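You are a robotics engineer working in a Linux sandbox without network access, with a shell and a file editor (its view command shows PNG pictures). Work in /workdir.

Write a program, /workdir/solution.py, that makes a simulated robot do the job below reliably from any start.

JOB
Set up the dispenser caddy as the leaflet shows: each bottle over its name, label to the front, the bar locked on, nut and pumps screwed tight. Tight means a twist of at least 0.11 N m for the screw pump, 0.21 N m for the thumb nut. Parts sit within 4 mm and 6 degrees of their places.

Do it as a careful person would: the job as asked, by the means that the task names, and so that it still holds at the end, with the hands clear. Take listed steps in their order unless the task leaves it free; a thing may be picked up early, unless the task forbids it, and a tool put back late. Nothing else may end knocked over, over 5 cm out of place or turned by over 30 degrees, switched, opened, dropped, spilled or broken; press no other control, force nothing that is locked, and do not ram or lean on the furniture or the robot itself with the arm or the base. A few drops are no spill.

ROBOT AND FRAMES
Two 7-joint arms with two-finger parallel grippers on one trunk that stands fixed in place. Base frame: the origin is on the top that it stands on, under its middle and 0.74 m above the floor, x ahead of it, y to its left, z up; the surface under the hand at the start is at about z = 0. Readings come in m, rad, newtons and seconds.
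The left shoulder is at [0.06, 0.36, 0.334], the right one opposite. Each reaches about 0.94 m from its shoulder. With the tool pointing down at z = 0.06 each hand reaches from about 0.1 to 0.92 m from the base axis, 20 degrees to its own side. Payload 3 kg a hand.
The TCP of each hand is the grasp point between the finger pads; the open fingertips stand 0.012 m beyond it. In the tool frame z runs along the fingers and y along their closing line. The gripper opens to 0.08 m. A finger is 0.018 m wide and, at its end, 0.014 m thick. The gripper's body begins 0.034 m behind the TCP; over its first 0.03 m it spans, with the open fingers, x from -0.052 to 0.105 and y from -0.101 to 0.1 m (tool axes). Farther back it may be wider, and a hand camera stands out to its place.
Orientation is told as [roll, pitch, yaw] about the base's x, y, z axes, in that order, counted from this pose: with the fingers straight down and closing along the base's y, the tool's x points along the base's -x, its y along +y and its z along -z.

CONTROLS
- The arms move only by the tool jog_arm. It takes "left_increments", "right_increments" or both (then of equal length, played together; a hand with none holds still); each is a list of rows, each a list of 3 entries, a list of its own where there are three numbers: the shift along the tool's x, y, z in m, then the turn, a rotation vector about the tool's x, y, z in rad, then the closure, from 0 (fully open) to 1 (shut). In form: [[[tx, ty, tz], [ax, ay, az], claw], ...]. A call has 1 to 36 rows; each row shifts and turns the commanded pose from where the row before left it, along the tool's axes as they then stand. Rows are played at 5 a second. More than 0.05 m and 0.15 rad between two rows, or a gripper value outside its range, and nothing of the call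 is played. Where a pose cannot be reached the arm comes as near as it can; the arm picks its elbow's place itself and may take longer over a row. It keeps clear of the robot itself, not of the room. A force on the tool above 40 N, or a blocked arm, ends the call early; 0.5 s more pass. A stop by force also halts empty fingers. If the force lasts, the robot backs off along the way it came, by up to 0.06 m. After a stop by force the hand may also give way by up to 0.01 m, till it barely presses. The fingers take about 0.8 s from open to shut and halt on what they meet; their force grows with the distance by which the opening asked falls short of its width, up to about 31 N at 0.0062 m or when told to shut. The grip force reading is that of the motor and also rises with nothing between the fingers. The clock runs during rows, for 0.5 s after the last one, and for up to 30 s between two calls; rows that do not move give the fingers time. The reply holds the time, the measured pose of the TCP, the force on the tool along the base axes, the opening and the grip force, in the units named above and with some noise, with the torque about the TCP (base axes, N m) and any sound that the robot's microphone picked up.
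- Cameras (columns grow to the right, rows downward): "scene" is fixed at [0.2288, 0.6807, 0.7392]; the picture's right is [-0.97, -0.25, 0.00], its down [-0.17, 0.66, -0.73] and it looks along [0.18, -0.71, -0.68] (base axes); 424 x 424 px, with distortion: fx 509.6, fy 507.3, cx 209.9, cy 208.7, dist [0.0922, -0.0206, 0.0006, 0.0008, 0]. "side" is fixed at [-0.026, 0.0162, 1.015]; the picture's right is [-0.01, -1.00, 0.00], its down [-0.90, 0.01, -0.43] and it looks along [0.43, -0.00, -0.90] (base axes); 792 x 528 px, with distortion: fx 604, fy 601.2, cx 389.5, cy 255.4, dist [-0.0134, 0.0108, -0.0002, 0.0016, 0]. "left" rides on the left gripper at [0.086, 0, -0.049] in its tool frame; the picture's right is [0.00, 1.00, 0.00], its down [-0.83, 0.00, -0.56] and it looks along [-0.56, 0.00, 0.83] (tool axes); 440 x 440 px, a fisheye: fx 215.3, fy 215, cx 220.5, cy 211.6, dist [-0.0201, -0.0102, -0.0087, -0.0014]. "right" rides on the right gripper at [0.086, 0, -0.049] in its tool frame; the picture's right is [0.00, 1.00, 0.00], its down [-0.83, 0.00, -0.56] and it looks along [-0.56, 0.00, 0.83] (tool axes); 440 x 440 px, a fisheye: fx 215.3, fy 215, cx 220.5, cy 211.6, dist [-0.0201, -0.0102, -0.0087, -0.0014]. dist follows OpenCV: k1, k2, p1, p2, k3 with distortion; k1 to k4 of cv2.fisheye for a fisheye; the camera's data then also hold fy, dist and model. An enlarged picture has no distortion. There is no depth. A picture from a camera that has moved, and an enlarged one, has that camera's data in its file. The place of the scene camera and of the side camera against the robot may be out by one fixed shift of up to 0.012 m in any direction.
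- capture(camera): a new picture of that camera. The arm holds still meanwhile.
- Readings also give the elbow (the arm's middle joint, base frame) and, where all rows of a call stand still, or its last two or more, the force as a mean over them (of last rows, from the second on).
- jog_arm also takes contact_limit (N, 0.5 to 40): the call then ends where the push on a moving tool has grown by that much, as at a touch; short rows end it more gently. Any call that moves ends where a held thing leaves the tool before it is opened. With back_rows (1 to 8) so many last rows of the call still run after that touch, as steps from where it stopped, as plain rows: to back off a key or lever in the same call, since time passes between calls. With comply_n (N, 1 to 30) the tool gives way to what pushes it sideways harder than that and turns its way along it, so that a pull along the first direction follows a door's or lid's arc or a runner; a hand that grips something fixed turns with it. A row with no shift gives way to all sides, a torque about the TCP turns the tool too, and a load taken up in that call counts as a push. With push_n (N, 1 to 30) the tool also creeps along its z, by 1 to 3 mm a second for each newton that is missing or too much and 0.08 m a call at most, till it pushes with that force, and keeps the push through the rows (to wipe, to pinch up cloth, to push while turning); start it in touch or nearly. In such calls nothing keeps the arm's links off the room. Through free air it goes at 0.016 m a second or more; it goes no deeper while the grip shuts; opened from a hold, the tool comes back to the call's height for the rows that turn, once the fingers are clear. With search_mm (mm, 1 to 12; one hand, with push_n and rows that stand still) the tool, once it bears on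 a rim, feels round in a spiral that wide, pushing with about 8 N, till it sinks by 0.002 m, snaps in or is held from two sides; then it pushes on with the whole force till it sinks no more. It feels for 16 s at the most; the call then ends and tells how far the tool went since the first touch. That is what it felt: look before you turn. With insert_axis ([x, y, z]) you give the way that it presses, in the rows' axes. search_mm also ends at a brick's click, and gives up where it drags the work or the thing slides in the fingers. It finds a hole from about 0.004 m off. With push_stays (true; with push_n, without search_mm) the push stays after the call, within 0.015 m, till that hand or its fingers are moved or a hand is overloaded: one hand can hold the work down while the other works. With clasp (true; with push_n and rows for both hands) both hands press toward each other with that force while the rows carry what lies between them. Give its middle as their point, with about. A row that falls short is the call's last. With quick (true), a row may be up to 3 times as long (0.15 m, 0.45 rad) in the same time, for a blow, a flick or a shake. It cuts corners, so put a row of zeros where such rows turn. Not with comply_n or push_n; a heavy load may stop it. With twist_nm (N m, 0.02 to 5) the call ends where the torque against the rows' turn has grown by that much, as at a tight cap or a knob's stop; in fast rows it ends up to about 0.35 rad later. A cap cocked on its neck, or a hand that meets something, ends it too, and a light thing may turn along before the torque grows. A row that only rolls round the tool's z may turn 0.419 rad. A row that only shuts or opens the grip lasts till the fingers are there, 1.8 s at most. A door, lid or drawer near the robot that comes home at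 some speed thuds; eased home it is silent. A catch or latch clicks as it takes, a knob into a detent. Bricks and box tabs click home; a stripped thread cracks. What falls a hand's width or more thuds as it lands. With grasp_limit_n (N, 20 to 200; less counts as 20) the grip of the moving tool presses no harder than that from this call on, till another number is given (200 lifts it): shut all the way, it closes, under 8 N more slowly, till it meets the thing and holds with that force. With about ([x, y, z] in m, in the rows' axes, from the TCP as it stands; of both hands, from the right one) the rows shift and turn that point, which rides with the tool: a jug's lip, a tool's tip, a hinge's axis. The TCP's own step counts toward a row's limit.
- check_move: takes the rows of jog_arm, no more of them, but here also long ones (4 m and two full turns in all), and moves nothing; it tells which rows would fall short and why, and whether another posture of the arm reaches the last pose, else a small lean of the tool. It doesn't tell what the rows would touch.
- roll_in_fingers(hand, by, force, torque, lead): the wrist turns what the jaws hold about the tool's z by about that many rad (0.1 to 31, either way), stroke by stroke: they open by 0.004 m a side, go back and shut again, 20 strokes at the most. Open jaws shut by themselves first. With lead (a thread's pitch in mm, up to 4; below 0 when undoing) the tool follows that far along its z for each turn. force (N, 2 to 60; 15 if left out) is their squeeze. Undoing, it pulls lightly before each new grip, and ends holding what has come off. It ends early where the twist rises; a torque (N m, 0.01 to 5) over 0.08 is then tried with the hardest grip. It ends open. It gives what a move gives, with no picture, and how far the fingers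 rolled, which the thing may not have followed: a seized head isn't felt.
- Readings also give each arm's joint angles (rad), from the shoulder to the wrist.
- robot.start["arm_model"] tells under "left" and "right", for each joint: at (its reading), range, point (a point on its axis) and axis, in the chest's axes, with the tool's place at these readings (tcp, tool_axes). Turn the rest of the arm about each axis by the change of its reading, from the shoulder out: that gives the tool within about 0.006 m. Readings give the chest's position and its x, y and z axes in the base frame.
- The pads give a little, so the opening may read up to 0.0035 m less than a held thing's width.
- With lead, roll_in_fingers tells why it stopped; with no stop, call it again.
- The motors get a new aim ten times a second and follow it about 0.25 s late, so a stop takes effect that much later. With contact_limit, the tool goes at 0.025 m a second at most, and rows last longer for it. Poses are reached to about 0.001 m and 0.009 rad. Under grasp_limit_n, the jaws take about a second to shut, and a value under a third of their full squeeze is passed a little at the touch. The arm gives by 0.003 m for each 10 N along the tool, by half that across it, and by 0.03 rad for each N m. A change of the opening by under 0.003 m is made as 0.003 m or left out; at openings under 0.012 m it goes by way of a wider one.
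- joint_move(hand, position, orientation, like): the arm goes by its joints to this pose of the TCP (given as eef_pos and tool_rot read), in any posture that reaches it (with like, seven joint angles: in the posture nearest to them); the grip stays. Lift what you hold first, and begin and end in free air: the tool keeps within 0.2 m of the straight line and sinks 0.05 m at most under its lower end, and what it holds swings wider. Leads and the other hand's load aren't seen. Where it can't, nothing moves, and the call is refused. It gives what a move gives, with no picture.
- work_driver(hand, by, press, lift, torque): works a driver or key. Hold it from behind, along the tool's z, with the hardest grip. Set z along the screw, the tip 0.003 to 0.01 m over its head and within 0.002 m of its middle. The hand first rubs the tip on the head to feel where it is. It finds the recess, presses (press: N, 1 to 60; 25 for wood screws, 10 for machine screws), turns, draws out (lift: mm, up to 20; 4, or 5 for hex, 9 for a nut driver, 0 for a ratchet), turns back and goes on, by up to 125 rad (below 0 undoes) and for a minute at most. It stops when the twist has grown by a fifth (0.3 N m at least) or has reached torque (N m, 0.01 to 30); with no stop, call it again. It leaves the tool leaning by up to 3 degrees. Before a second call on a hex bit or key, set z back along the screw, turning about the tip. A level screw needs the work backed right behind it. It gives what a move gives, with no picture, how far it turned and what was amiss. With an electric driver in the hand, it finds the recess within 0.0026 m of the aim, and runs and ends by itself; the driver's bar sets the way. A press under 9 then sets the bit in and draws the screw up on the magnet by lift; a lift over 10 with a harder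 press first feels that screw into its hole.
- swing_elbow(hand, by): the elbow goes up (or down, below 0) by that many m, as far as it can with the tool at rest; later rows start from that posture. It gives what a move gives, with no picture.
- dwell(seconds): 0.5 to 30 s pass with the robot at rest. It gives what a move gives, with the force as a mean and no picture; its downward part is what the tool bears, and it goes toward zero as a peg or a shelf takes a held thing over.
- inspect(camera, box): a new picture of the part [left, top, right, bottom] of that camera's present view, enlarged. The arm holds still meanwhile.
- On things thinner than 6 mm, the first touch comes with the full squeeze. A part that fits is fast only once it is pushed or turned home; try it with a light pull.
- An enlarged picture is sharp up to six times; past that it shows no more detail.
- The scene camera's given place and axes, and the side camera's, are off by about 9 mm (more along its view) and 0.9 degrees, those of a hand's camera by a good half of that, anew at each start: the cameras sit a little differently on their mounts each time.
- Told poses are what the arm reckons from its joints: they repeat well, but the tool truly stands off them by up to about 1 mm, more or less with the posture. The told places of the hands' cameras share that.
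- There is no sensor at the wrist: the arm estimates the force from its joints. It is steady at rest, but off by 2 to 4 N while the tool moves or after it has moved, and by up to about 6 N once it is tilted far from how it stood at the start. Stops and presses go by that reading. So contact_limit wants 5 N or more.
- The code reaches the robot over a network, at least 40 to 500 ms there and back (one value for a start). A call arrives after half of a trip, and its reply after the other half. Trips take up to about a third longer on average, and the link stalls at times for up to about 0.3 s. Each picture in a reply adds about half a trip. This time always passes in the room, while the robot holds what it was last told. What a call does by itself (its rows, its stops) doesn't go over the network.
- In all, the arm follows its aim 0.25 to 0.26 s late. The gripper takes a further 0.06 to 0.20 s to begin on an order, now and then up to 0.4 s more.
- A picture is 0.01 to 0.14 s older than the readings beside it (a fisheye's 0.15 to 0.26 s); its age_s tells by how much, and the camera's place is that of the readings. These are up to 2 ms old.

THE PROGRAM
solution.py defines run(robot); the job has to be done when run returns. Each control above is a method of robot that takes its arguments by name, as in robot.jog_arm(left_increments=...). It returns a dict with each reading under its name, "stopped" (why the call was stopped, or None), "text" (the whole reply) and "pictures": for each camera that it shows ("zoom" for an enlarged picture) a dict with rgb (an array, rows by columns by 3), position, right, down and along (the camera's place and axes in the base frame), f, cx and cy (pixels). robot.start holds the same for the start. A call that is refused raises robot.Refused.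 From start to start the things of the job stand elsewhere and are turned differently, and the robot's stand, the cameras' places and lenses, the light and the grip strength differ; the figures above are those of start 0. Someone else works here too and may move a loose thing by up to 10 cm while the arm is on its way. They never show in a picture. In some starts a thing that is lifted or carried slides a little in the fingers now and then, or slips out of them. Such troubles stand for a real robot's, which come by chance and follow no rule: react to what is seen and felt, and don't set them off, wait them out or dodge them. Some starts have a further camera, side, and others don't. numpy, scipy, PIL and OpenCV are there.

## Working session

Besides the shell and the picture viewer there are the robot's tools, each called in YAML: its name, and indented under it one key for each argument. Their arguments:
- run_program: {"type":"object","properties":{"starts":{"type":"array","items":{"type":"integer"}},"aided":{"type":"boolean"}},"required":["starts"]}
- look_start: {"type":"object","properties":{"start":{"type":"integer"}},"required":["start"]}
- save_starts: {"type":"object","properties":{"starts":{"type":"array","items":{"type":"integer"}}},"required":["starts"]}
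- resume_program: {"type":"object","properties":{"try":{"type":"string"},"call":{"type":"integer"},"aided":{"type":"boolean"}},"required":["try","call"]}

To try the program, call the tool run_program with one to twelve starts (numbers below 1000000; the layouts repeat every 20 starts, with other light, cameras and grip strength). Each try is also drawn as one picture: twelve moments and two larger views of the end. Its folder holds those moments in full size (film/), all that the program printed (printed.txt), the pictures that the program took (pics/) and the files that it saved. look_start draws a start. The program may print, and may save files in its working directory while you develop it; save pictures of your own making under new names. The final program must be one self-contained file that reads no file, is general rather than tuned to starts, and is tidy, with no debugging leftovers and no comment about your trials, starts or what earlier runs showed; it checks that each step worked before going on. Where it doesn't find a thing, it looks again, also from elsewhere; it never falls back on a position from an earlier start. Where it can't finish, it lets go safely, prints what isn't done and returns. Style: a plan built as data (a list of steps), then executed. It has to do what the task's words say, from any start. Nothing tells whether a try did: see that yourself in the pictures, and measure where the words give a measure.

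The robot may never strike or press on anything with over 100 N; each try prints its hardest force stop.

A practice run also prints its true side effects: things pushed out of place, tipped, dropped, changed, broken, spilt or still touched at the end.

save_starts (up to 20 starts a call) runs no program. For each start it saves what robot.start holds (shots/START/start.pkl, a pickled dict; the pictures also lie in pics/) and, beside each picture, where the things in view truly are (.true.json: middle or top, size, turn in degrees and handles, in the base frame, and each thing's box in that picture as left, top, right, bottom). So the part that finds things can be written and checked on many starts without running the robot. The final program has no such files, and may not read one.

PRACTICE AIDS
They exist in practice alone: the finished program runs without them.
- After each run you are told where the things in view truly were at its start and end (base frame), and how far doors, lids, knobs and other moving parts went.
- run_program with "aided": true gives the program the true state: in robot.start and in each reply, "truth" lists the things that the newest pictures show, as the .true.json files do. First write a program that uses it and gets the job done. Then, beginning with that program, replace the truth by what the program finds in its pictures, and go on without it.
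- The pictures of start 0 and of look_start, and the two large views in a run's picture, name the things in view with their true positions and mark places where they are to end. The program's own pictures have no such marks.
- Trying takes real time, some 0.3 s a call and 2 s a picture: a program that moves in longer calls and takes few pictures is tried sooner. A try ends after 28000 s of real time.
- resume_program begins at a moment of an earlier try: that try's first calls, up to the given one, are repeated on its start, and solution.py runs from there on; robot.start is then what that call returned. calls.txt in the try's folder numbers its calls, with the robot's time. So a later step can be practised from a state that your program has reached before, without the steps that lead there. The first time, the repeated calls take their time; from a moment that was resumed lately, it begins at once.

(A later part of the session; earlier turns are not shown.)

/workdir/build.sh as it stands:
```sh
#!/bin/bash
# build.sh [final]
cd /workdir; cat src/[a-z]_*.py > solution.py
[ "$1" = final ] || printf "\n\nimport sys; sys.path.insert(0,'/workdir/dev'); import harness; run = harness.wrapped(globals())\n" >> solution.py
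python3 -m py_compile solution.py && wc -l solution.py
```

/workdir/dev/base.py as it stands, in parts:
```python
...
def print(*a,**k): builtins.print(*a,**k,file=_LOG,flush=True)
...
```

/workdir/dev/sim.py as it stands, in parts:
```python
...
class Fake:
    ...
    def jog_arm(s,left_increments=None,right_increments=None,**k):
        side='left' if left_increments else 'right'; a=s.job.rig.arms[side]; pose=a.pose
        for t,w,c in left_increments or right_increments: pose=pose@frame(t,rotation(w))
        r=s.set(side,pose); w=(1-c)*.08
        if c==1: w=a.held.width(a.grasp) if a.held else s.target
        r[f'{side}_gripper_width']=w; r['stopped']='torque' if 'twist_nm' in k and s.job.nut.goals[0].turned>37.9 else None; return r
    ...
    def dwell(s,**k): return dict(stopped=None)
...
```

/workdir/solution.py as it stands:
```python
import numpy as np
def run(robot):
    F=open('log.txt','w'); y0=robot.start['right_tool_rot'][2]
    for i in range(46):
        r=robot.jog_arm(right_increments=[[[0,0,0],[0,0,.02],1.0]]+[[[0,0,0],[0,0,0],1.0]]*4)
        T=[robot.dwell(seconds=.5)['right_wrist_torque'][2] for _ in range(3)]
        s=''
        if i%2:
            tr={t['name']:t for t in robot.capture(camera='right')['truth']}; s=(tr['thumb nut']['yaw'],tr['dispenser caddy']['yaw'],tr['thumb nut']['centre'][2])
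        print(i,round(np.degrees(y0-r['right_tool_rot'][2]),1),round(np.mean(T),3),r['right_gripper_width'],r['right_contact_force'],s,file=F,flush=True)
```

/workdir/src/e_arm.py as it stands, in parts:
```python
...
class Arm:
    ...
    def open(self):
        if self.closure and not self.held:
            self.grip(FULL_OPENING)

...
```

```bash
cd /workdir && ./build.sh >/dev/null; cat runs/032_start4/log.txt
```

```text
0 0.9 -0.08 0.03 [-2.4, 0.1, 0.4] 
1 2.1 -0.15 0.0298 [0.9, 2.3, 1.2] (100.0, -77.0, 0.115)
2 2.9 -0.107 0.0298 [1.1, 1.4, 0.6] 
3 4.3 -0.087 0.0298 [1.0, 0.2, 0.6] (98.0, -77.0, 0.115)
4 5.2 -0.117 0.0298 [0.5, 1.1, 1.1] 
5 6.4 -0.05 0.0298 [1.1, 1.4, 1.3] (96.0, -77.0, 0.115)
6 7.6 -0.017 0.0298 [2.4, 0.5, 0.6] 
7 8.6 0.087 0.0298 [-0.1, 0.4, -0.3] (94.0, -77.0, 0.115)
8 9.9 -0.01 0.0298 [0.5, 0.0, 0.7] 
9 10.8 0.007 0.0298 [0.3, 2.1, 1.1] (92.0, -77.0, 0.115)
10 11.7 0.06 0.0298 [0.3, 0.7, 1.4] 
11 13.0 0.04 0.0298 [2.3, 2.1, 1.1] (91.0, -77.0, 0.115)
12 14.2 0.093 0.0298 [0.9, 3.0, 2.5] 
13 15.5 0.033 0.03 [2.4, 2.2, 1.7] (90.0, -77.0, 0.115)
14 16.7 0.033 0.03 [-0.6, 1.3, 1.8] 
15 17.6 0.08 0.03 [-0.8, 0.9, 3.4] (89.0, -77.0, 0.115)
16 18.9 -0.08 0.03 [-0.9, 4.8, 0.6] 
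17 20.1 -0.12 0.03 [0.9, 3.1, 2.2] (89.0, -77.0, 0.115)
18 21.1 -0.15 0.03 [-1.2, 6.5, 0.7] 
19 22.5 -0.063 0.0298 [1.9, 3.7, 0.8] (89.0, -77.0, 0.115)
20 23.4 -0.133 0.0298 [1.9, 5.0, 1.3] 
21 24.7 -0.133 0.0298 [1.1, 2.9, 2.2] (88.0, -77.0, 0.115)
22 26.0 -0.073 0.0298 [0.9, 4.8, 0.7] 
23 26.9 0.02 0.0298 [1.7, 2.1, 2.0] (88.0, -77.0, 0.115)
24 28.4 -0.05 0.0297 [1.9, 2.3, 0.2] 
25 29.2 -0.107 0.0295 [3.7, 3.8, 0.3] (88.0, -77.0, 0.115)
26 30.7 -0.13 0.0295 [0.8, 2.4, -0.1] 
27 31.5 -0.12 0.0294 [1.6, 2.4, 0.9] (88.0, -77.0, 0.115)
28 32.4 -0.07 0.0295 [1.8, -0.8, 2.5] 
29 33.6 -0.033 0.0295 [2.4, -0.5, 1.4] (87.0, -77.0, 0.115)
30 34.9 -0.14 0.0295 [1.9, 2.4, 1.6] 
31 36.2 -0.133 0.0297 [1.1, 1.0, 2.2] (87.0, -77.0, 0.115)
32 37.0 -0.057 0.0298 [0.5, 5.0, 1.8] 
33 38.2 0.02 0.0298 [1.2, 0.3, 1.2] (86.0, -77.0, 0.115)
34 39.6 0.0 0.0298 [1.8, 0.7, 1.4] 
35 40.5 -0.09 0.0298 [1.4, -0.2, 2.9] (86.0, -77.0, 0.115)
36 41.8 -0.183 0.0298 [2.0, 2.7, 1.8] 
37 42.7 -0.143 0.03 [1.6, 4.4, 2.4] (85.0, -77.0, 0.115)
38 44.2 -0.347 0.03 [1.6, 0.9, 0.7] 
39 45.2 -0.227 0.03 [1.8, 0.0, 0.1] (85.0, -77.0, 0.115)
40 46.2 -0.253 0.03 [2.2, 4.1, 0.1] 
41 47.6 -0.15 0.03 [2.4, 1.4, 0.7] (85.0, -77.0, 0.115)
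42 48.7 -0.11 0.03 [1.3, 1.0, 1.9] 
43 50.1 -0.133 0.0298 [2.7, 2.7, 0.6] (85.0, -77.0, 0.115)
44 51.2 -0.283 0.0298 [0.9, 3.8, -0.4] 
45 52.5 -0.057 0.0298 [-0.6, -0.4, 0.4] (85.0, -77.0, 0.115)
```

```bash
cd /workdir && cat > solution.py <<'E'
import numpy as np
def run(robot):
    F=open('log.txt','w')
    def turn(a,n,c,**k): return robot.jog_arm(right_increments=[[[0,0,0],[0,0,a/n],c]]*n,**k)
    def grip(c): turn(0,1,c); robot.dwell(seconds=.6)
    def nut():
        tr={t['name']:t for t in robot.capture(camera='right')['truth']}; return (181-(tr['thumb nut']['yaw']-tr['dispenser caddy']['yaw']),tr['dispenser caddy']['yaw'])
    print('start',nut(),file=F,flush=True)
    # pre-loaded in the turning direction with open fingers, then shut and turn till each threshold
    for c in (.45,1.0):
        for th in ((.05,.1,.15,.2,.25) if c<1 else (.15,.2,.25,.3,.35,.4,.45,.5,.6)):
            out=[]
            for rep in range(3):
                grip(.45); turn(-.42,3,.45); y0=turn(.08,4,.45)['right_tool_rot'][2]
                if c==1: grip(1.0)
                r=turn(.34,17,c,twist_nm=th); d=y0-r['right_tool_rot'][2]; out.append((round(d,2),bool(r['stopped']),nut()[0] if c==1 else 0))
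                grip(.45)
                if d<.33: turn(.34-d,3,.45)
            print(c,th,out,file=F,flush=True)
    for n in (6,4,2,2):
        grip(.45); turn(-.6,5,.45); grip(1.0); turn(.6,n,1.0); print('fast',n,nut(),file=F,flush=True)
E
```

```text
(no output)
```

resume_program:
  try: "031_start4"
  call: 738
  aided: true

```text
start 4: the program ran to its end; ended at 1869 s after 435 calls; force stops 5, the hardest at 40 N; side effects: pd bar is still touched; pd nut is still touched; picture: runs/033_start4/film.png
truly, at the start (base frame, m): dispenser caddy middle [0.327, 0.064, 0.059], turned -77.0 degrees; shampoo bottle middle [0.223, 0.414, 0.056], turned -128.0 degrees; conditioner bottle middle [0.262, 0.285, 0.056], turned -91.0 degrees; body wash bottle middle [0.342, 0.247, 0.056], turned -95.0 degrees; locking bar middle [0.18, 0.123, 0.015], turned -85.0 degrees; screw pump middle [0.353, -0.143, 0.076], turned -84.0 degrees; screw pump middle [0.369, -0.206, 0.076], turned -76.0 degrees; screw pump middle [0.41, -0.356, 0.011], turned -95.0 degrees; thumb nut middle [0.225, -0.077, 0.011], turned -9.0 degrees; leaflet middle [0.515, 0.129, 0.133], turned -88.0 degrees; pump stand middle [0.378, -0.204, 0.047], turned -76.0 degrees
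truly, at the end (base frame, m): dispenser caddy middle [0.404, 0.041, 0.059], turned -124.0 degrees; shampoo bottle middle [0.459, 0.121, 0.064], turned -124.0 degrees; conditioner bottle middle [0.419, 0.063, 0.064], turned -124.0 degrees; body wash bottle middle [0.38, 0.005, 0.064], turned -124.0 degrees; locking bar middle [0.403, 0.039, 0.101], turned -124.0 degrees; screw pump middle [0.353, -0.143, 0.076], turned -84.0 degrees; screw pump middle [0.369, -0.206, 0.076], turned -76.0 degrees; screw pump middle [0.41, -0.356, 0.011], turned -95.0 degrees; thumb nut middle [0.341, -0.051, 0.115], turned 20.0 degrees; pump stand middle [0.378, -0.204, 0.047], turned -76.0 degrees; bar rest middle [0.182, 0.118, 0.006], turned -85.0 degrees; leaflet middle [0.602, 0.098, 0.133], turned -93.0 degrees
```

```bash
cd /workdir && ./build.sh >/dev/null; cat runs/033_start4/log.txt
```

```text
start (-5.0, -77.0)
0.45 0.05 [(0.34, False, 0), (0.04, True, 0), (0.12, True, 0)]
0.45 0.1 [(0.07, True, 0), (0.34, False, 0), (0.33, False, 0)]
0.45 0.15 [(0.34, False, 0), (0.24, True, 0), (0.34, False, 0)]
0.45 0.2 [(0.34, False, 0), (0.34, False, 0), (0.34, False, 0)]
0.45 0.25 [(0.34, False, 0), (0.34, False, 0), (0.34, False, 0)]
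1.0 0.15 [(0.06, True, -9.0), (0.12, True, 9.0), (0.0, True, 9.0)]
1.0 0.2 [(0.04, True, 9.0), (0.01, True, 9.0), (0.01, True, 9.0)]
1.0 0.25 [(0.04, True, 9.0), (0.33, False, 13.0), (0.01, True, 13.0)]
1.0 0.3 [(0.01, True, 13.0), (0.01, True, 13.0), (0.01, True, 13.0)]
1.0 0.35 [(0.22, True, 13.0), (0.03, True, 13.0), (0.03, True, 12.0)]
1.0 0.4 [(0.04, True, 12.0), (0.29, True, 14.0), (0.23, True, 14.0)]
1.0 0.45 [(0.13, True, 20.0), (0.01, True, 20.0), (0.01, True, 20.0)]
1.0 0.5 [(0.02, True, 20.0), (0.02, True, 19.0), (0.02, True, 19.0)]
1.0 0.6 [(0.02, True, 19.0), (0.04, True, 19.0), (0.08, True, 19.0)]
fast 6 (28.0, -83.0)
fast 4 (35.0, -83.0)
fast 2 (35.0, -105.0)
fast 2 (37.0, -124.0)
```

```bash
cd /workdir && wc -l src/*.py && ls runs | tail -20
```

```text
   278 src/a_geom.py
   169 src/b_models.py
   305 src/c_vision.py
   233 src/d_find.py
   346 src/e_arm.py
   141 src/f_plan.py
   560 src/g_job.py
  2032 total
028_start13
028_start18
028_start2
028_start3
028_start9
029_start10
030_start0
030_start1
030_start17
030_start19
030_start4
030_start7
031_start0
031_start14
031_start17
031_start19
031_start4
031_start8
032_start4
033_start4
```

```bash
cd /workdir && cat src/g_job.py
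```

```text
# ----------------------------------------------------------------- the job

SURVEY = [('left', 0.42), ('left', 0.13), ('right', -0.38), ('right', -0.12)]
NOOKS = [(0.15, 0.15), (0.15, -0.15), (0.5, -0.4), (0.5, 0.45), (0.15, 0.6), (0.2, -0.52)]
NUDGES = [0 * Z] + [radius * compass(angle + 150 * radius) for radius in (0.0018, 0.0035) for angle in angles(6)]
SLIDES = [(0.001, 0.008, 0.04), (0.003, 0.08, 0.12), (0.007, 0.25, 0.12)]    # shift, pitch and roll in the fingers
LAGS = np.arange(-0.15, 1.1, 0.15)     # how far a pump may stay behind the fingers that turn it
NUT_TORQUE = 0.37
NUT_TURN, COLLAR_TURN = 37.6, 12.6      # from being set on until they meet their seats


class Job:
    def __init__(self, robot):
        self.rig = Rig(robot)
        self.arms, self.busy = list(self.rig.arms.values()), None
        self.leaflet, self.rest = Item(leaflet_shape(), name='leaflet', twins=[spin(HALF * Z)]), Thing(rest_shape())
        self.caddy = Item(caddy_shape(), name='caddy', twins=[spin(HALF * Z)])
        self.stand = Item(stand_shape(), name='pump stand')
        self.bottles = {name: make_bottle(name, colour) for name, colour in zip(POCKETS, ('brown', 'green', 'white'))}
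        self.bar, self.nut, self.pumps = make_bar(), make_nut(), [make_pump() for _ in POCKETS]
        self.items = [self.leaflet, self.caddy, self.stand, *self.bottles.values(), self.bar, *self.pumps, self.nut]
        self.scene = Scene(robot_body() + self.items + [self.rest])
        for name, x in POCKETS.items():
            self.bottles[name].goals = [Place(frame((x, 0, POCKET_FLOOR)), self.caddy, (0.13, 0.026))]
        self.bar.goals = [Place(frame((BAR_MIDDLE, 0, POST_TOP)), self.caddy, (0.05, 0.032), aside=0.06)]
        self.nut.goals = [Place(standing((POST, 0, NUT_LOOSE), yaw), self.caddy, (0.04, 0.016), 0.0025,
                                thread=NUT_LOOSE - BAR_TOP) for yaw in angles(4)]
        self.necks = {name: Place(standing((x, 0, COLLAR_LOOSE), 0.04), self.caddy, (TUBE + 0.03, 0.018), 0.0025,
                                  thread=COLLAR_LOOSE - COLLAR_TIGHT) for name, x in POCKETS.items()}
        self.holes = [Place(standing((x, 0, STAND_TOP), yaw), self.stand, (TUBE + 0.025, TUBE + 0.008), 0.04)
                      for x in STAND_HOLES for yaw in angles(12)]
        self.fitted = {}    # the parts that are in their places for good, with their poses on the caddy

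    def fit_in(self, part, offset):
        """From now on a part is one with the caddy."""
        self.caddy.shape, self.fitted[part] = self.caddy.shape.joined(part.shape, offset), offset
        for group in (self.items, self.scene.members, self.pumps):
            if part in group:
                group.remove(part)

    # moving about

    def travel(self, arm, goal):
        """Move a hand: directly, or else by way of its parking place."""
        room = Room(self.scene.without(arm.held))
        for stops in ([goal], [PARKING[arm.side], goal]):
            routes = [arm.route(a, b, room, arm.opening, arm.load) for a, b in zip([arm.pose] + stops, stops)]
            if all(routes):
                for route in routes:
                    arm.travel(route)
                return
        raise Trouble(f'there is no clear way for the {arm.side} arm')

    def park(self, arm):
        if separation(arm.pose, PARKING[arm.side])[0] > 0.02:
            self.travel(arm, PARKING[arm.side])

    def use(self, arm):
        """Clear the way for one arm."""
        self.busy = arm
        self.park(arm.other)

    # looking

    def seats(self, item):
        """The poses that a part has in the places made for it, with their play."""
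        if item in self.pumps and self.stand.pose is not None:
            yield [hole.pose for hole in self.holes], RESTING
        if self.caddy.pose is None:
            return
        if item in self.pumps:
            yield [neck.pose @ standing(-0.002 * Z, yaw) for neck in self.necks.values() for yaw in angles(8)], THREADED
        elif item is self.nut:
            yield [self.caddy.pose @ frame((POST, 0, z)) for z in (NUT_LOOSE, BAR_TOP)], THREADED
        elif item.goals:
            yield [item.goals[0].pose], SEATED

    def find(self, item, views, former):
        hints, known = list(self.seats(item)), [] if former is None else [former]
        if known:
            near = [([pose for pose in poses if separation(pose, former)[0] < 0.012], play) for poses, play in hints]
            hints = near + [(known, RESTING)] + hints
        fit = locate(item, hints, views, self.scene.without(item))
        if fit.fair or fit.good:
            item.pose = min((fit.pose @ turn for turn in item.same),
                            key=lambda pose: 9 * tilt_of(pose) + sum(separation(pose, old)[1] for old in known))
            if item is self.bar and abs(item.pose[2, 3] - REST_TOP) < 0.004:
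                self.rest.pose = item.pose @ frame((0.005, 0, -REST_TOP))

    def confirm(self, item, views, slack):
        """Whether views bear out an item's pose, or at least don't speak against it; it follows them beyond a slack."""
        evidence = evidence_on(item, views, self.scene)
        fit = evidence.follow(item.pose, [0.3 * RESTING, RESTING])
        if fit.present and item.drift(fit.pose) > slack:
            item.pose = fit.pose
        return fit.present or evidence.rate(item.pose).support > -0.1

    def take_stock(self, views, items, slack, anew=None):
        """Check some items against views, and look anew for those that are not where they were."""
        doubtful = {item: item.pose for item in items
                    if item is anew or item.pose is None or not self.confirm(item, views, slack)}
        for item in doubtful:
            item.pose = None
        for item, former in doubtful.items():
            self.find(item, views, former)

    def overview(self):
        views = []
        for side, y in SURVEY:
            arm = self.rig.arms[side]
            self.use(arm)
            self.travel(arm, frame((0.4, y, 0.36), rotation(0.5 * Y) @ DOWN))
            arm.open()
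            views.append(arm.look())
        return views

    def look_round(self, item, views, arms):
        """A close view of an item from a side that the views so far leave out."""
        points, outward = marks_on(item)
        others, room = self.scene.without(item).things, Room(self.scene)

        @lru_cache(None)
        def sight(eye):
            clear = unhidden(np.array(eye), points, others)
            return clear, clear & (np.sum(unit(eye - points) * outward, 1) > 0.37)

        fresh = ~np.any([sight(tuple(view.eye))[1] for view in views] + [np.zeros(len(points), bool)], 0)
        options = [(cost + arm.strain(pose) + (2 if views else 0.4) * (arm is not self.busy) - 2 * sight(eye)[0].mean()
                    - 8 * (sight(eye)[1] & fresh).mean() + sum(np.linalg.norm(eye - v.eye) < 0.1 for v in views), arm, pose)
                   for cost, eye, pose in viewpoints(item.middle) for arm in arms if not arm.held]
        for cost, arm, pose in sorted(options, key=lambda option: option[0]):
            if cost < np.inf and pose[2, 3] > 0.16 and room.clearance(arm, [pose], FULL_OPENING) > 0.025:
                self.use(arm)
                route = arm.route(arm.pose, pose, room, FULL_OPENING)
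                if route and arm.reaches(pose):
                    arm.travel(route)
                    arm.open()
                    return arm.look(item.corners)
        raise Trouble(f'there is no way to look at the {item.name}')

    def views_of(self, item, count, arms):
        views = []
        for _ in range(count):
            views.append(self.look_round(item, views, arms))
        return views

    def search(self, item):
        """Look for a missing item behind other things and in the corners of the table."""
        hides = [thing.middle for thing in (self.caddy, self.stand) if thing.pose is not None]
        for spot in hides + [np.r_[nook, 0.03] for nook in NOOKS]:
            nook = Item(Shape([box(0.1, 0.1, 0.03)]), frame(spot), 'table')
            self.find(item, self.views_of(nook, 2, self.arms), None)
            if item.pose is not None:
                return
        raise Trouble(f'the {item.name} is nowhere to be seen')

    def examine(self, item):
        """Place an item and its neighbours from close by, and find the label of a bottle."""
        if item.pose is None:
            self.search(item)
        views = []
        for _ in range(6):
            views.append(self.look_round(item, views, self.arms))
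            if len(views) > 1:
                centre = item.middle
                near = [other for other in self.items if other.pose is None
                        or other.shape.distance(apply(inverse(other.pose), [centre])) < 0.1]
                self.take_stock(views, near, 0.001, item)
                if item.pose is None or self.caddy.pose is None:
                    raise Trouble(f'the {item.name} or the caddy is not where it was')
                if np.linalg.norm(item.middle - centre) > 0.025:
                    views = []
                elif item.sides != 4 or read_label(item, views, self.scene.without(item)) or len(views) > 3:
                    return
        raise Trouble(f'the {item.name} cannot be made out')

    def refit(self, item, view, plays, slack=0.0, leeway=0.012):
        """Bring an item's pose up to date with one more view."""
        fit = evidence_on(item, [view], self.scene).follow(item.pose, plays)
        if not fit.present or np.linalg.norm(fit.pose[:3, 3] - item.pose[:3, 3]) > leeway:
            raise Trouble(f'the {item.name} is not where it was')
        if item.drift(fit.pose) > slack:
            item.pose = fit.pose

    def watch(self, part, view):
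        """Bring the caddy and a screw part on it up to date with one more view; returns the part's pose on it."""
        offset = inverse(self.caddy.pose) @ part.pose
        self.refit(self.caddy, view, [0.3 * RESTING, RESTING], leeway=0.04)
        part.pose = self.caddy.pose @ standing(np.r_[part.goals[0].offset[:2, 3], offset[2, 3]], heading(offset[:3, 0]))
        evidence, play = evidence_on(part, [view], self.scene), THREADED * (1, 1, 0.6, 1, 1, 0.4)
        if not part.shape.turned:
            lag = max(LAGS, key=lambda lag: evidence.sharpen(part.pose @ spin(lag * Z), play).outline - 0.02 * abs(lag))
            part.pose = part.pose @ spin(lag * Z)
        self.refit(part, view, [play, THREADED * (1.5, 1.5, 1, 1, 1, 0.4)])
        part.pose = part.goals[0].threaded(part.pose)
        return inverse(self.caddy.pose) @ part.pose

    # taking and putting

    def places_for(self, part):
        """A part's goals; then where it can be put down to be gripped afresh: first upright, then lying."""
        yield part.goals
        room = Room(self.scene.without(part))
        spots = [standing(spot, yaw) for spot in free_spots(room) for yaw in angles(8)]
        upright = [Place(spot) for spot in spots]
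        if part in self.pumps:
            upright = [hole for hole in self.holes if self.stand.pose is not None
                       and room.gap(Thing(part.shape, shifted(hole.pose, 0.005 * Z))) > -0.001]
        elif part is self.bar and self.rest.pose is not None:
            upright += [Place(self.rest.pose @ standing(REST_TOP * Z, yaw)) for yaw in angles(2)]
        final = [(arm.strain(goal.pose @ grasp), arm, grasp, goal) for goal in part.goals for arm in self.arms
                 for (_, grasp), *_ in holds_on(part, goal.pose) if grasp[2, 2] < -0.8]
        final = [(cost + cramp(hand_fits(arm, goal.pose @ grasp, part.opening(grasp), room)), arm, grasp)
                 for cost, arm, grasp, goal in sorted(final, key=lambda option: option[0])[:40]]
        yield rated_places(part, upright, final, room)
        rolled = [rest @ spin(roll * Z) for rest in part.rests if abs(rest[2, 2]) < 0.5 for roll in angles(part.sides)]
        lifts = [-lowest(part.shape, pose) for pose in rolled]
        flat = [Place(spot @ shifted(pose, lift * Z), cost=400 * lift) for pose, lift in zip(rolled, lifts) for spot in spots]
        slanted = [(0, arm, frame(part.spots[0], rotation(side * Z) @ rotation(lean * Y) @ DOWN))
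                   for arm in self.arms for side in angles(part.sides) for lean in (-TURN / 8, TURN / 8)]
        yield rated_places(part, flat, slanted, room)

    def plan_pick(self, part, fineness=1):
        """Arm, grasp and way out for taking a part so that it can go to the best kind of place."""
        room, rest = Room(self.scene), Room(self.scene.without(part))
        holds, ways = holds_on(part, part.pose, fineness), list(itertools.islice(ways_out(part, rest), 5))
        starts = [(arm.strain(hand) + 0.2 * (arm is not self.busy) + 2 * part.tried(arm, hand), arm, i)
                  for arm in self.arms for i, hand in enumerate(part.pose @ group[0][1] for group in holds)]
        starts.sort(key=lambda start: start[0])

        @lru_cache(None)
        def leaving(arm, i, k):
            grasp = holds[i][k][1]
            hand = part.pose @ grasp
            cost = cramp(hand_fits(arm, hand, part.opening(grasp), room))
            for way in ways if cost < np.inf and arm.posture(hand) is not None else ():
                poses = along_path([shifted(hand, offset) for offset in [0 * Z] + way], 0.012, 1)
                if rest.clearance(arm, poses, part.width(grasp)) > SNUG:
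                    return cost, way
            return np.inf, None

        @lru_cache(None)
        def in_reach(arm, i, k):
            grasp = holds[i][k][1]
            return arm.route(PARKING[arm.side], backed(part.pose @ grasp), room, part.opening(grasp)) is not None

        def destinations(places, cost, arm, i):
            if any(leaving(arm, i, k)[1] for k in range(len(holds[i]))):
                for place in places:
                    yield cost + arm.strain(place.pose @ holds[i][0][1]) + place.cost, arm, i, place

        def variants(cost, arm, i, place):
            for k, (extra, grasp) in enumerate(holds[i]):
                tight, way = leaving(arm, i, k)
                if way:
                    tight += cramp(hand_fits(arm, place.pose @ grasp, part.opening(grasp), rest))
                    yield cost + extra + tight, arm, i, k, way, place
                    if tight == 0:
                        return

        for places in self.places_for(part):
            options = cheapest_first(cheapest_first(starts, partial(destinations, places)), variants)
            options = (option for option in options if in_reach(*option[1:4]))
            for _, arm, i, k, way, place in itertools.islice(options, 40):
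                grasp = holds[i][k][1]
                lifted = shifted(part.pose @ grasp, way[-1])
                if way_to_place(arm, part, grasp, lifted, place, rest):
                    self.use(arm)
                    if arm.reaches(part.pose @ grasp, lifted, place.pose @ grasp):
                        return arm, grasp, way
        if fineness == 1:
            return self.plan_pick(part, 3)
        raise Trouble(f'there is no way to take the {part.name} and put it down')

    def approach(self, arm, part, grasp):
        """Go to where the hand stands ready to take a part; returns its view from there."""
        arm.grip(part.opening(grasp))
        self.travel(arm, backed(part.pose @ grasp))
        return arm.look(part.corners)

    def take_aim(self, arm, place, anchor_in_view, slack=0.0):
        """See how the held part sits in the fingers and where its place is."""
        part, plays = arm.held, []
        view = arm.look(np.vstack([part.corners, apply(place.pose, part.spots[:1])]))
        for shift, pitch, roll in SLIDES:
            plays.append(freedom((shift, min(shift, 0.0015), shift), (0.007, pitch, 0.007), arm.pose[:3, :3]))
            if part.sides > 4 and part.width(arm.grasp) != part.length:
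                plays[-1][3:, 5] = roll * part.pose[:3, 2]
        self.refit(part, view, plays, slack, 0.04)
        arm.grasp = inverse(part.pose) @ arm.pose
        if place.anchor and anchor_in_view:
            self.refit(place.anchor, view, [0.3 * RESTING, RESTING], slack)

    def set_down(self, arm, place):
        """Lower the held part from the entrance of a place until it sits there; returns whether it does."""
        part, room = arm.held, Room(self.scene.without(arm.held))

        def hand(offset):
            return shifted(place.pose, offset) @ arm.grasp

        for stage, height in enumerate(place.stops[1:] + place.stops[-1:]):
            self.take_aim(arm, place, stage == 0 or not place.aside)
            if hand_fits(arm, hand(0 * Z), part.opening(arm.grasp), room) < SNUG / 2:
                return False
            level = hand((part.pose[2, 3] - place.pose[2, 3]) * Z)
            arm.go([level, level, hand(height * Z)], SLOW, contact_limit=10)
        for nudge in NUDGES if place.anchor else NUDGES[:1]:
            above = hand(nudge + place.stops[-1] * Z)
            arm.go([above], SLOW)
            arm.trim(above)
            arm.move([hand(nudge - 0.003 * Z)], GENTLE, contact_limit=7)
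            if part.pose[2, 3] < place.pose[2, 3] + place.slack:
                return True
            arm.go([shifted(arm.pose, (above[2, 3] - arm.pose[2, 3]) * Z)], SLOW)
            self.take_aim(arm, place, not place.aside, 0.002)
        return False

    def deliver(self, arm):
        """Put the held part into the best kind of place that will have it."""
        part, failed = arm.held, []
        while len(failed) < 3:
            room = Room(self.scene.without(part))
            places = (place for level in self.places_for(part)
                      for place in sorted(level, key=lambda place: arm.strain(place.pose @ arm.grasp) + place.cost)
                      if arm.strain(place.pose @ arm.grasp) < np.inf
                      and all(separation(place.pose, other.pose)[0] > 0.001 for other in failed))
            routes = ((place, way_to_place(arm, part, arm.grasp, arm.pose, place, room)) for place in places)
            place, route = next(((place, route) for place, route in routes
                                 if route and arm.reaches(place.pose @ arm.grasp)), (None, None))
            if not place:
                break
            arm.travel(route)
            if self.set_down(arm, place):
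                return arm.let_go()
            arm.go([shifted(arm.pose, (place.stops[0] + place.pose[2, 3] - part.pose[2, 3]) * Z)], SLOW)
            failed.append(place)
        raise Trouble(f'the {part.name} cannot be put down')

    def bring(self, choose):
        """Move a part until it is seen to sit in one of its goals; returns it."""
        for _ in range(7):
            part = choose()
            self.examine(part)
            if part is not choose():
                continue
            if any(goal.holds(part) for goal in part.goals):
                return part
            arm, grasp, way_out = self.plan_pick(part)
            part.tries.append((arm, part.pose @ grasp))
            self.refit(part, self.approach(arm, part, grasp), [0.3 * RESTING, RESTING])
            arm.take(part, grasp)
            arm.go([shifted(arm.pose, offset) for offset in way_out], SLOW, contact_limit=14)
            part.goals[0].turned = 0.0
            self.deliver(arm)
        raise Trouble(f'the {part.name} does not stay in its place')

    # screwing

    def plan_stroke(self, part, sides, angle):
        """Arm, grasp and sweep for turning a screw part in by up to an angle, from one of some sides with costs."""
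        room = Room(self.scene.without(part))
        part.pose = part.goals[0].threaded(part.pose)
        for sweep in (angle, 0.7 * angle, 0.4 * angle):
            options = []
            for arm, (side, cost) in itertools.product(self.arms, sides.items()):
                grasp = frame(part.spots[0], rotation(side * Z) @ DOWN)
                poses = [part.pose @ grasp @ spin(share * sweep * Z) for share in np.linspace(0, 1, 12)]
                options.append((cost + max(map(arm.strain, poses)) + 0.5 * (arm is not self.busy), arm, grasp, poses))
            for cost, arm, grasp, poses in sorted(options, key=lambda option: option[0]):
                if cost < np.inf and room.clearance(arm, poses, part.opening(grasp)) > SNUG:
                    self.use(arm)
                    route = arm.route(arm.pose, backed(poses[0]), Room(self.scene), part.opening(grasp))
                    if route and arm.reaches(poses[0], poses[-1]):
                        return arm, grasp, sweep
        raise Trouble(f'there is no room to turn the {part.name}')

    def stroke(self, part, sides, angle, pitch, force, pace, **limits):
        """Turn a screw part in by up to an angle; returns whether a torque limit was met, and its pose on the caddy."""
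        arm, grasp, sweep = self.plan_stroke(part, sides, angle)
        self.watch(part, self.approach(arm, part, grasp))
        arm.take(part, grasp, force)
        goal, start = part.goals[0], arm.pose
        goal.turned += sweep
        stopped = arm.turn(sweep, pitch, pace, **limits)
        goal.turned += separation(start, arm.pose)[1] - sweep
        arm.let_go()
        if stopped and 'torque' not in stopped:
            raise Trouble(f'the arm was stopped at the {part.name}: {stopped}')
        return bool(stopped), self.watch(part, arm.look(part.corners))

    def pump_for(self, name):
        """The pump on a bottle, or else the handiest of those that are on none."""
        def order(pump):
            if pump.pose is None:
                return 1, 9
            on = [other for other, neck in self.necks.items() if separation(neck.pose, pump.pose)[0] < 0.015]
            if on:
                return 0 if name in on else 2, 0
            return 1, round(tilt_of(pump.pose)) + 0.01 * self.pumps.index(pump)
        pump = min(self.pumps, key=order)
        pump.goals = [self.necks[name]]
        return pump

    # the steps

    def get_bearings(self):
        for arm in self.arms:
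            arm.go([shifted(arm.pose, max(0.43 - arm.pose[2, 3], 0) * Z)])
        views = self.overview()
        self.scene.find_sides(views)
        self.take_stock(views, [self.leaflet, self.caddy, self.stand, *self.bottles.values()], 0)
        if self.caddy.pose is None or self.leaflet.pose is None:
            raise Trouble('the caddy or the leaflet is not in sight')
        self.scene.back = max(thing.corners[:, 0].max() for thing in (self.caddy, self.leaflet))
        for arm in self.arms[::-1]:
            close = self.views_of(self.caddy, 5, [arm])
            if calibrate(arm.camera, self.caddy, close, Scene(robot_body() + [self.leaflet])) > 0.002:
                raise Trouble(f'the views of the {arm.side} camera do not agree')
        self.scene.find_sides(views)
        self.take_stock(views, [item for item in self.items if item is not self.caddy], 0)

    def seat(self, part):
        self.fit_in(self.bring(lambda: part), part.goals[0].offset)

    def seat_bottle(self, name):
        self.seat(self.bottles[name])

    def seat_bar(self):
        self.seat(self.bar)

    def screw_nut(self):
        """Run the nut down in long strokes; then it has to resist short, slow ones twice in a row."""
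        nut, resisted = self.bring(lambda: self.nut), 0
        for _ in range(32):
            ahead, before = NUT_TURN - nut.goals[0].turned, self.caddy.pose
            angle, pace = (min(ahead, HALF), EASY) if ahead > 0.3 and not resisted else (np.clip(-ahead, 0.35, 0.7), GENTLE)
            met, offset = self.stroke(nut, dict.fromkeys(angles(12), 0), angle, NUT_PITCH, HARDEST, pace, twist_nm=NUT_TORQUE)
            resisted = resisted + 1 if met or separation(before, self.caddy.pose)[1] > 0.1 else 0
            if resisted > 1 and offset[2, 3] < BAR_TOP + 0.0025:
                return self.fit_in(nut, frame((POST, 0, BAR_TOP)))
            if resisted > 3:
                break
        raise Trouble('the nut does not come tight on the bar')

    def screw_pump(self, name):
        """Turn a pump in, stroke by stroke, until it is down and stays behind in light fingers."""
        pump, neck, lags = self.bring(lambda: self.pump_for(name)), self.necks[name], 0
        yaw = heading((inverse(self.caddy.pose) @ pump.pose)[:3, 0])
        if not neck.turned:
            neck.first_yaw = yaw
        neck.turned -= wrap(neck.turned + yaw - neck.first_yaw)
        for _ in range(14):
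            angle = 0.6 if lags else np.clip(COLLAR_TURN + 0.5 - neck.turned, 0.6, HALF)
            offset = self.stroke(pump, {-QUARTER: 0, QUARTER: 0.4}, angle, COLLAR_PITCH, LIGHTEST, STEADY)[1]
            lag = wrap(neck.turned + heading(offset[:3, 0]) - neck.first_yaw)
            neck.turned, lags = neck.turned - lag, lags + 1 if lag > 0.25 else 0
            if lags + (neck.turned > COLLAR_TURN - 0.3) > 1 and offset[2, 3] < COLLAR_TIGHT + 0.0025:
                return self.fit_in(pump, standing((POCKETS[name], 0, COLLAR_TIGHT), heading(offset[:3, 0])))
        raise Trouble(f'the pump of the {name} does not come tight')

    def check_all(self):
        """See that every part still sits in its place, and take the hands away."""
        views = self.views_of(self.caddy, 2, self.arms)
        self.take_stock(views, [self.caddy], 0)
        if self.caddy.pose is None:
            raise Trouble('the caddy is not where it was')
        for part, offset in self.fitted.items():
            part.pose = self.caddy.pose @ offset
        apart = replace(self.scene, members=[*self.scene.without(self.caddy).members, *self.fitted,
                                             Thing(caddy_shape(), self.caddy.pose)])
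        for part in self.fitted:
            if evidence_on(part, views, apart).rate(part.pose).match < 0.5:
                raise Trouble(f'the {part.name} is not seen in its place')
        for arm in self.arms:
            self.park(arm)

    # after trouble

    def stand_back(self):
        """Take the hands out of what they were doing; they keep a loose part."""
        self.rig.call('dwell', seconds=1)
        for arm in self.arms:
            part = arm.held
            if part and not any(goal.holds(part) for goal in part.goals):
                arm.move([shifted(arm.pose, max(0.15 - lowest(part.shape, part.pose), 0) * Z)], SLOW, contact_limit=14)
            elif not part and arm.closure == 1 and arm.opening > 0.003:
                arm.abandon()
            elif arm.pose[2, 3] < 0.16:
                arm.let_go()

    def recover(self):
        """See where everything is now, and put down what is held."""
        self.stand_back()
        self.pumps = self.pumps[1:] + self.pumps[:1]
        self.take_stock(self.overview(), [item for item in self.items if all(item is not arm.held for arm in self.arms)], 0.004)
        if self.caddy.pose is None:
            self.search(self.caddy)
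        self.empty_hands()

    def empty_hands(self):
        for arm in self.arms:
            if arm.held:
                self.use(arm)
                self.deliver(arm)

    def leave(self):
        """End with empty hands that are clear of everything."""
        for action in (self.stand_back, self.empty_hands, *[arm.abandon for arm in self.arms if arm.held],
                       *[partial(self.park, arm) for arm in self.arms]):
            try:
                action()
            except Exception as trouble:
                print('trouble:', trouble)


@dataclass
class Step:
    """What to do, and for which bottles; among these the order is free."""
    task: str
    action: object
    names: tuple = ((),)


EACH_BOTTLE = [(name,) for name in POCKETS]
PLAN = [
    Step('find the things on the table', Job.get_bearings),
    Step('stand the {} over its name, label to the front', Job.seat_bottle, EACH_BOTTLE),
    Step('lay the bar over the necks and the stud', Job.seat_bar),
    Step('screw the nut tight', Job.screw_nut),
    Step('screw a pump tight on the {}', Job.screw_pump, EACH_BOTTLE),
    Step('check the finished caddy', Job.check_all),
]
ATTEMPTS = 5


def carry_out(job, step):
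    """Do a step, with fresh attempts after trouble; returns the tasks that are left undone."""
    waiting, troubled = list(step.names), False
    for _ in range(ATTEMPTS + 2 * len(waiting)):
        try:
            if troubled and step is not PLAN[0]:
                job.recover()
            step.action(job, *waiting[0])
            print('done:', step.task.format(*waiting.pop(0)))
            troubled = False
        except Exception as trouble:
            print('trouble:', trouble)
            waiting, troubled = waiting[1:] + waiting[:1], True
        if not waiting:
            break
    return [step.task.format(*names) for names in waiting]


def run(robot):
    job, undone = Job(robot), []
    for step in PLAN:
        undone += [step.task.format(*names) for names in step.names] if undone else carry_out(job, step)
    job.leave()
    for task in undone:
        print('NOT DONE:', task)
```

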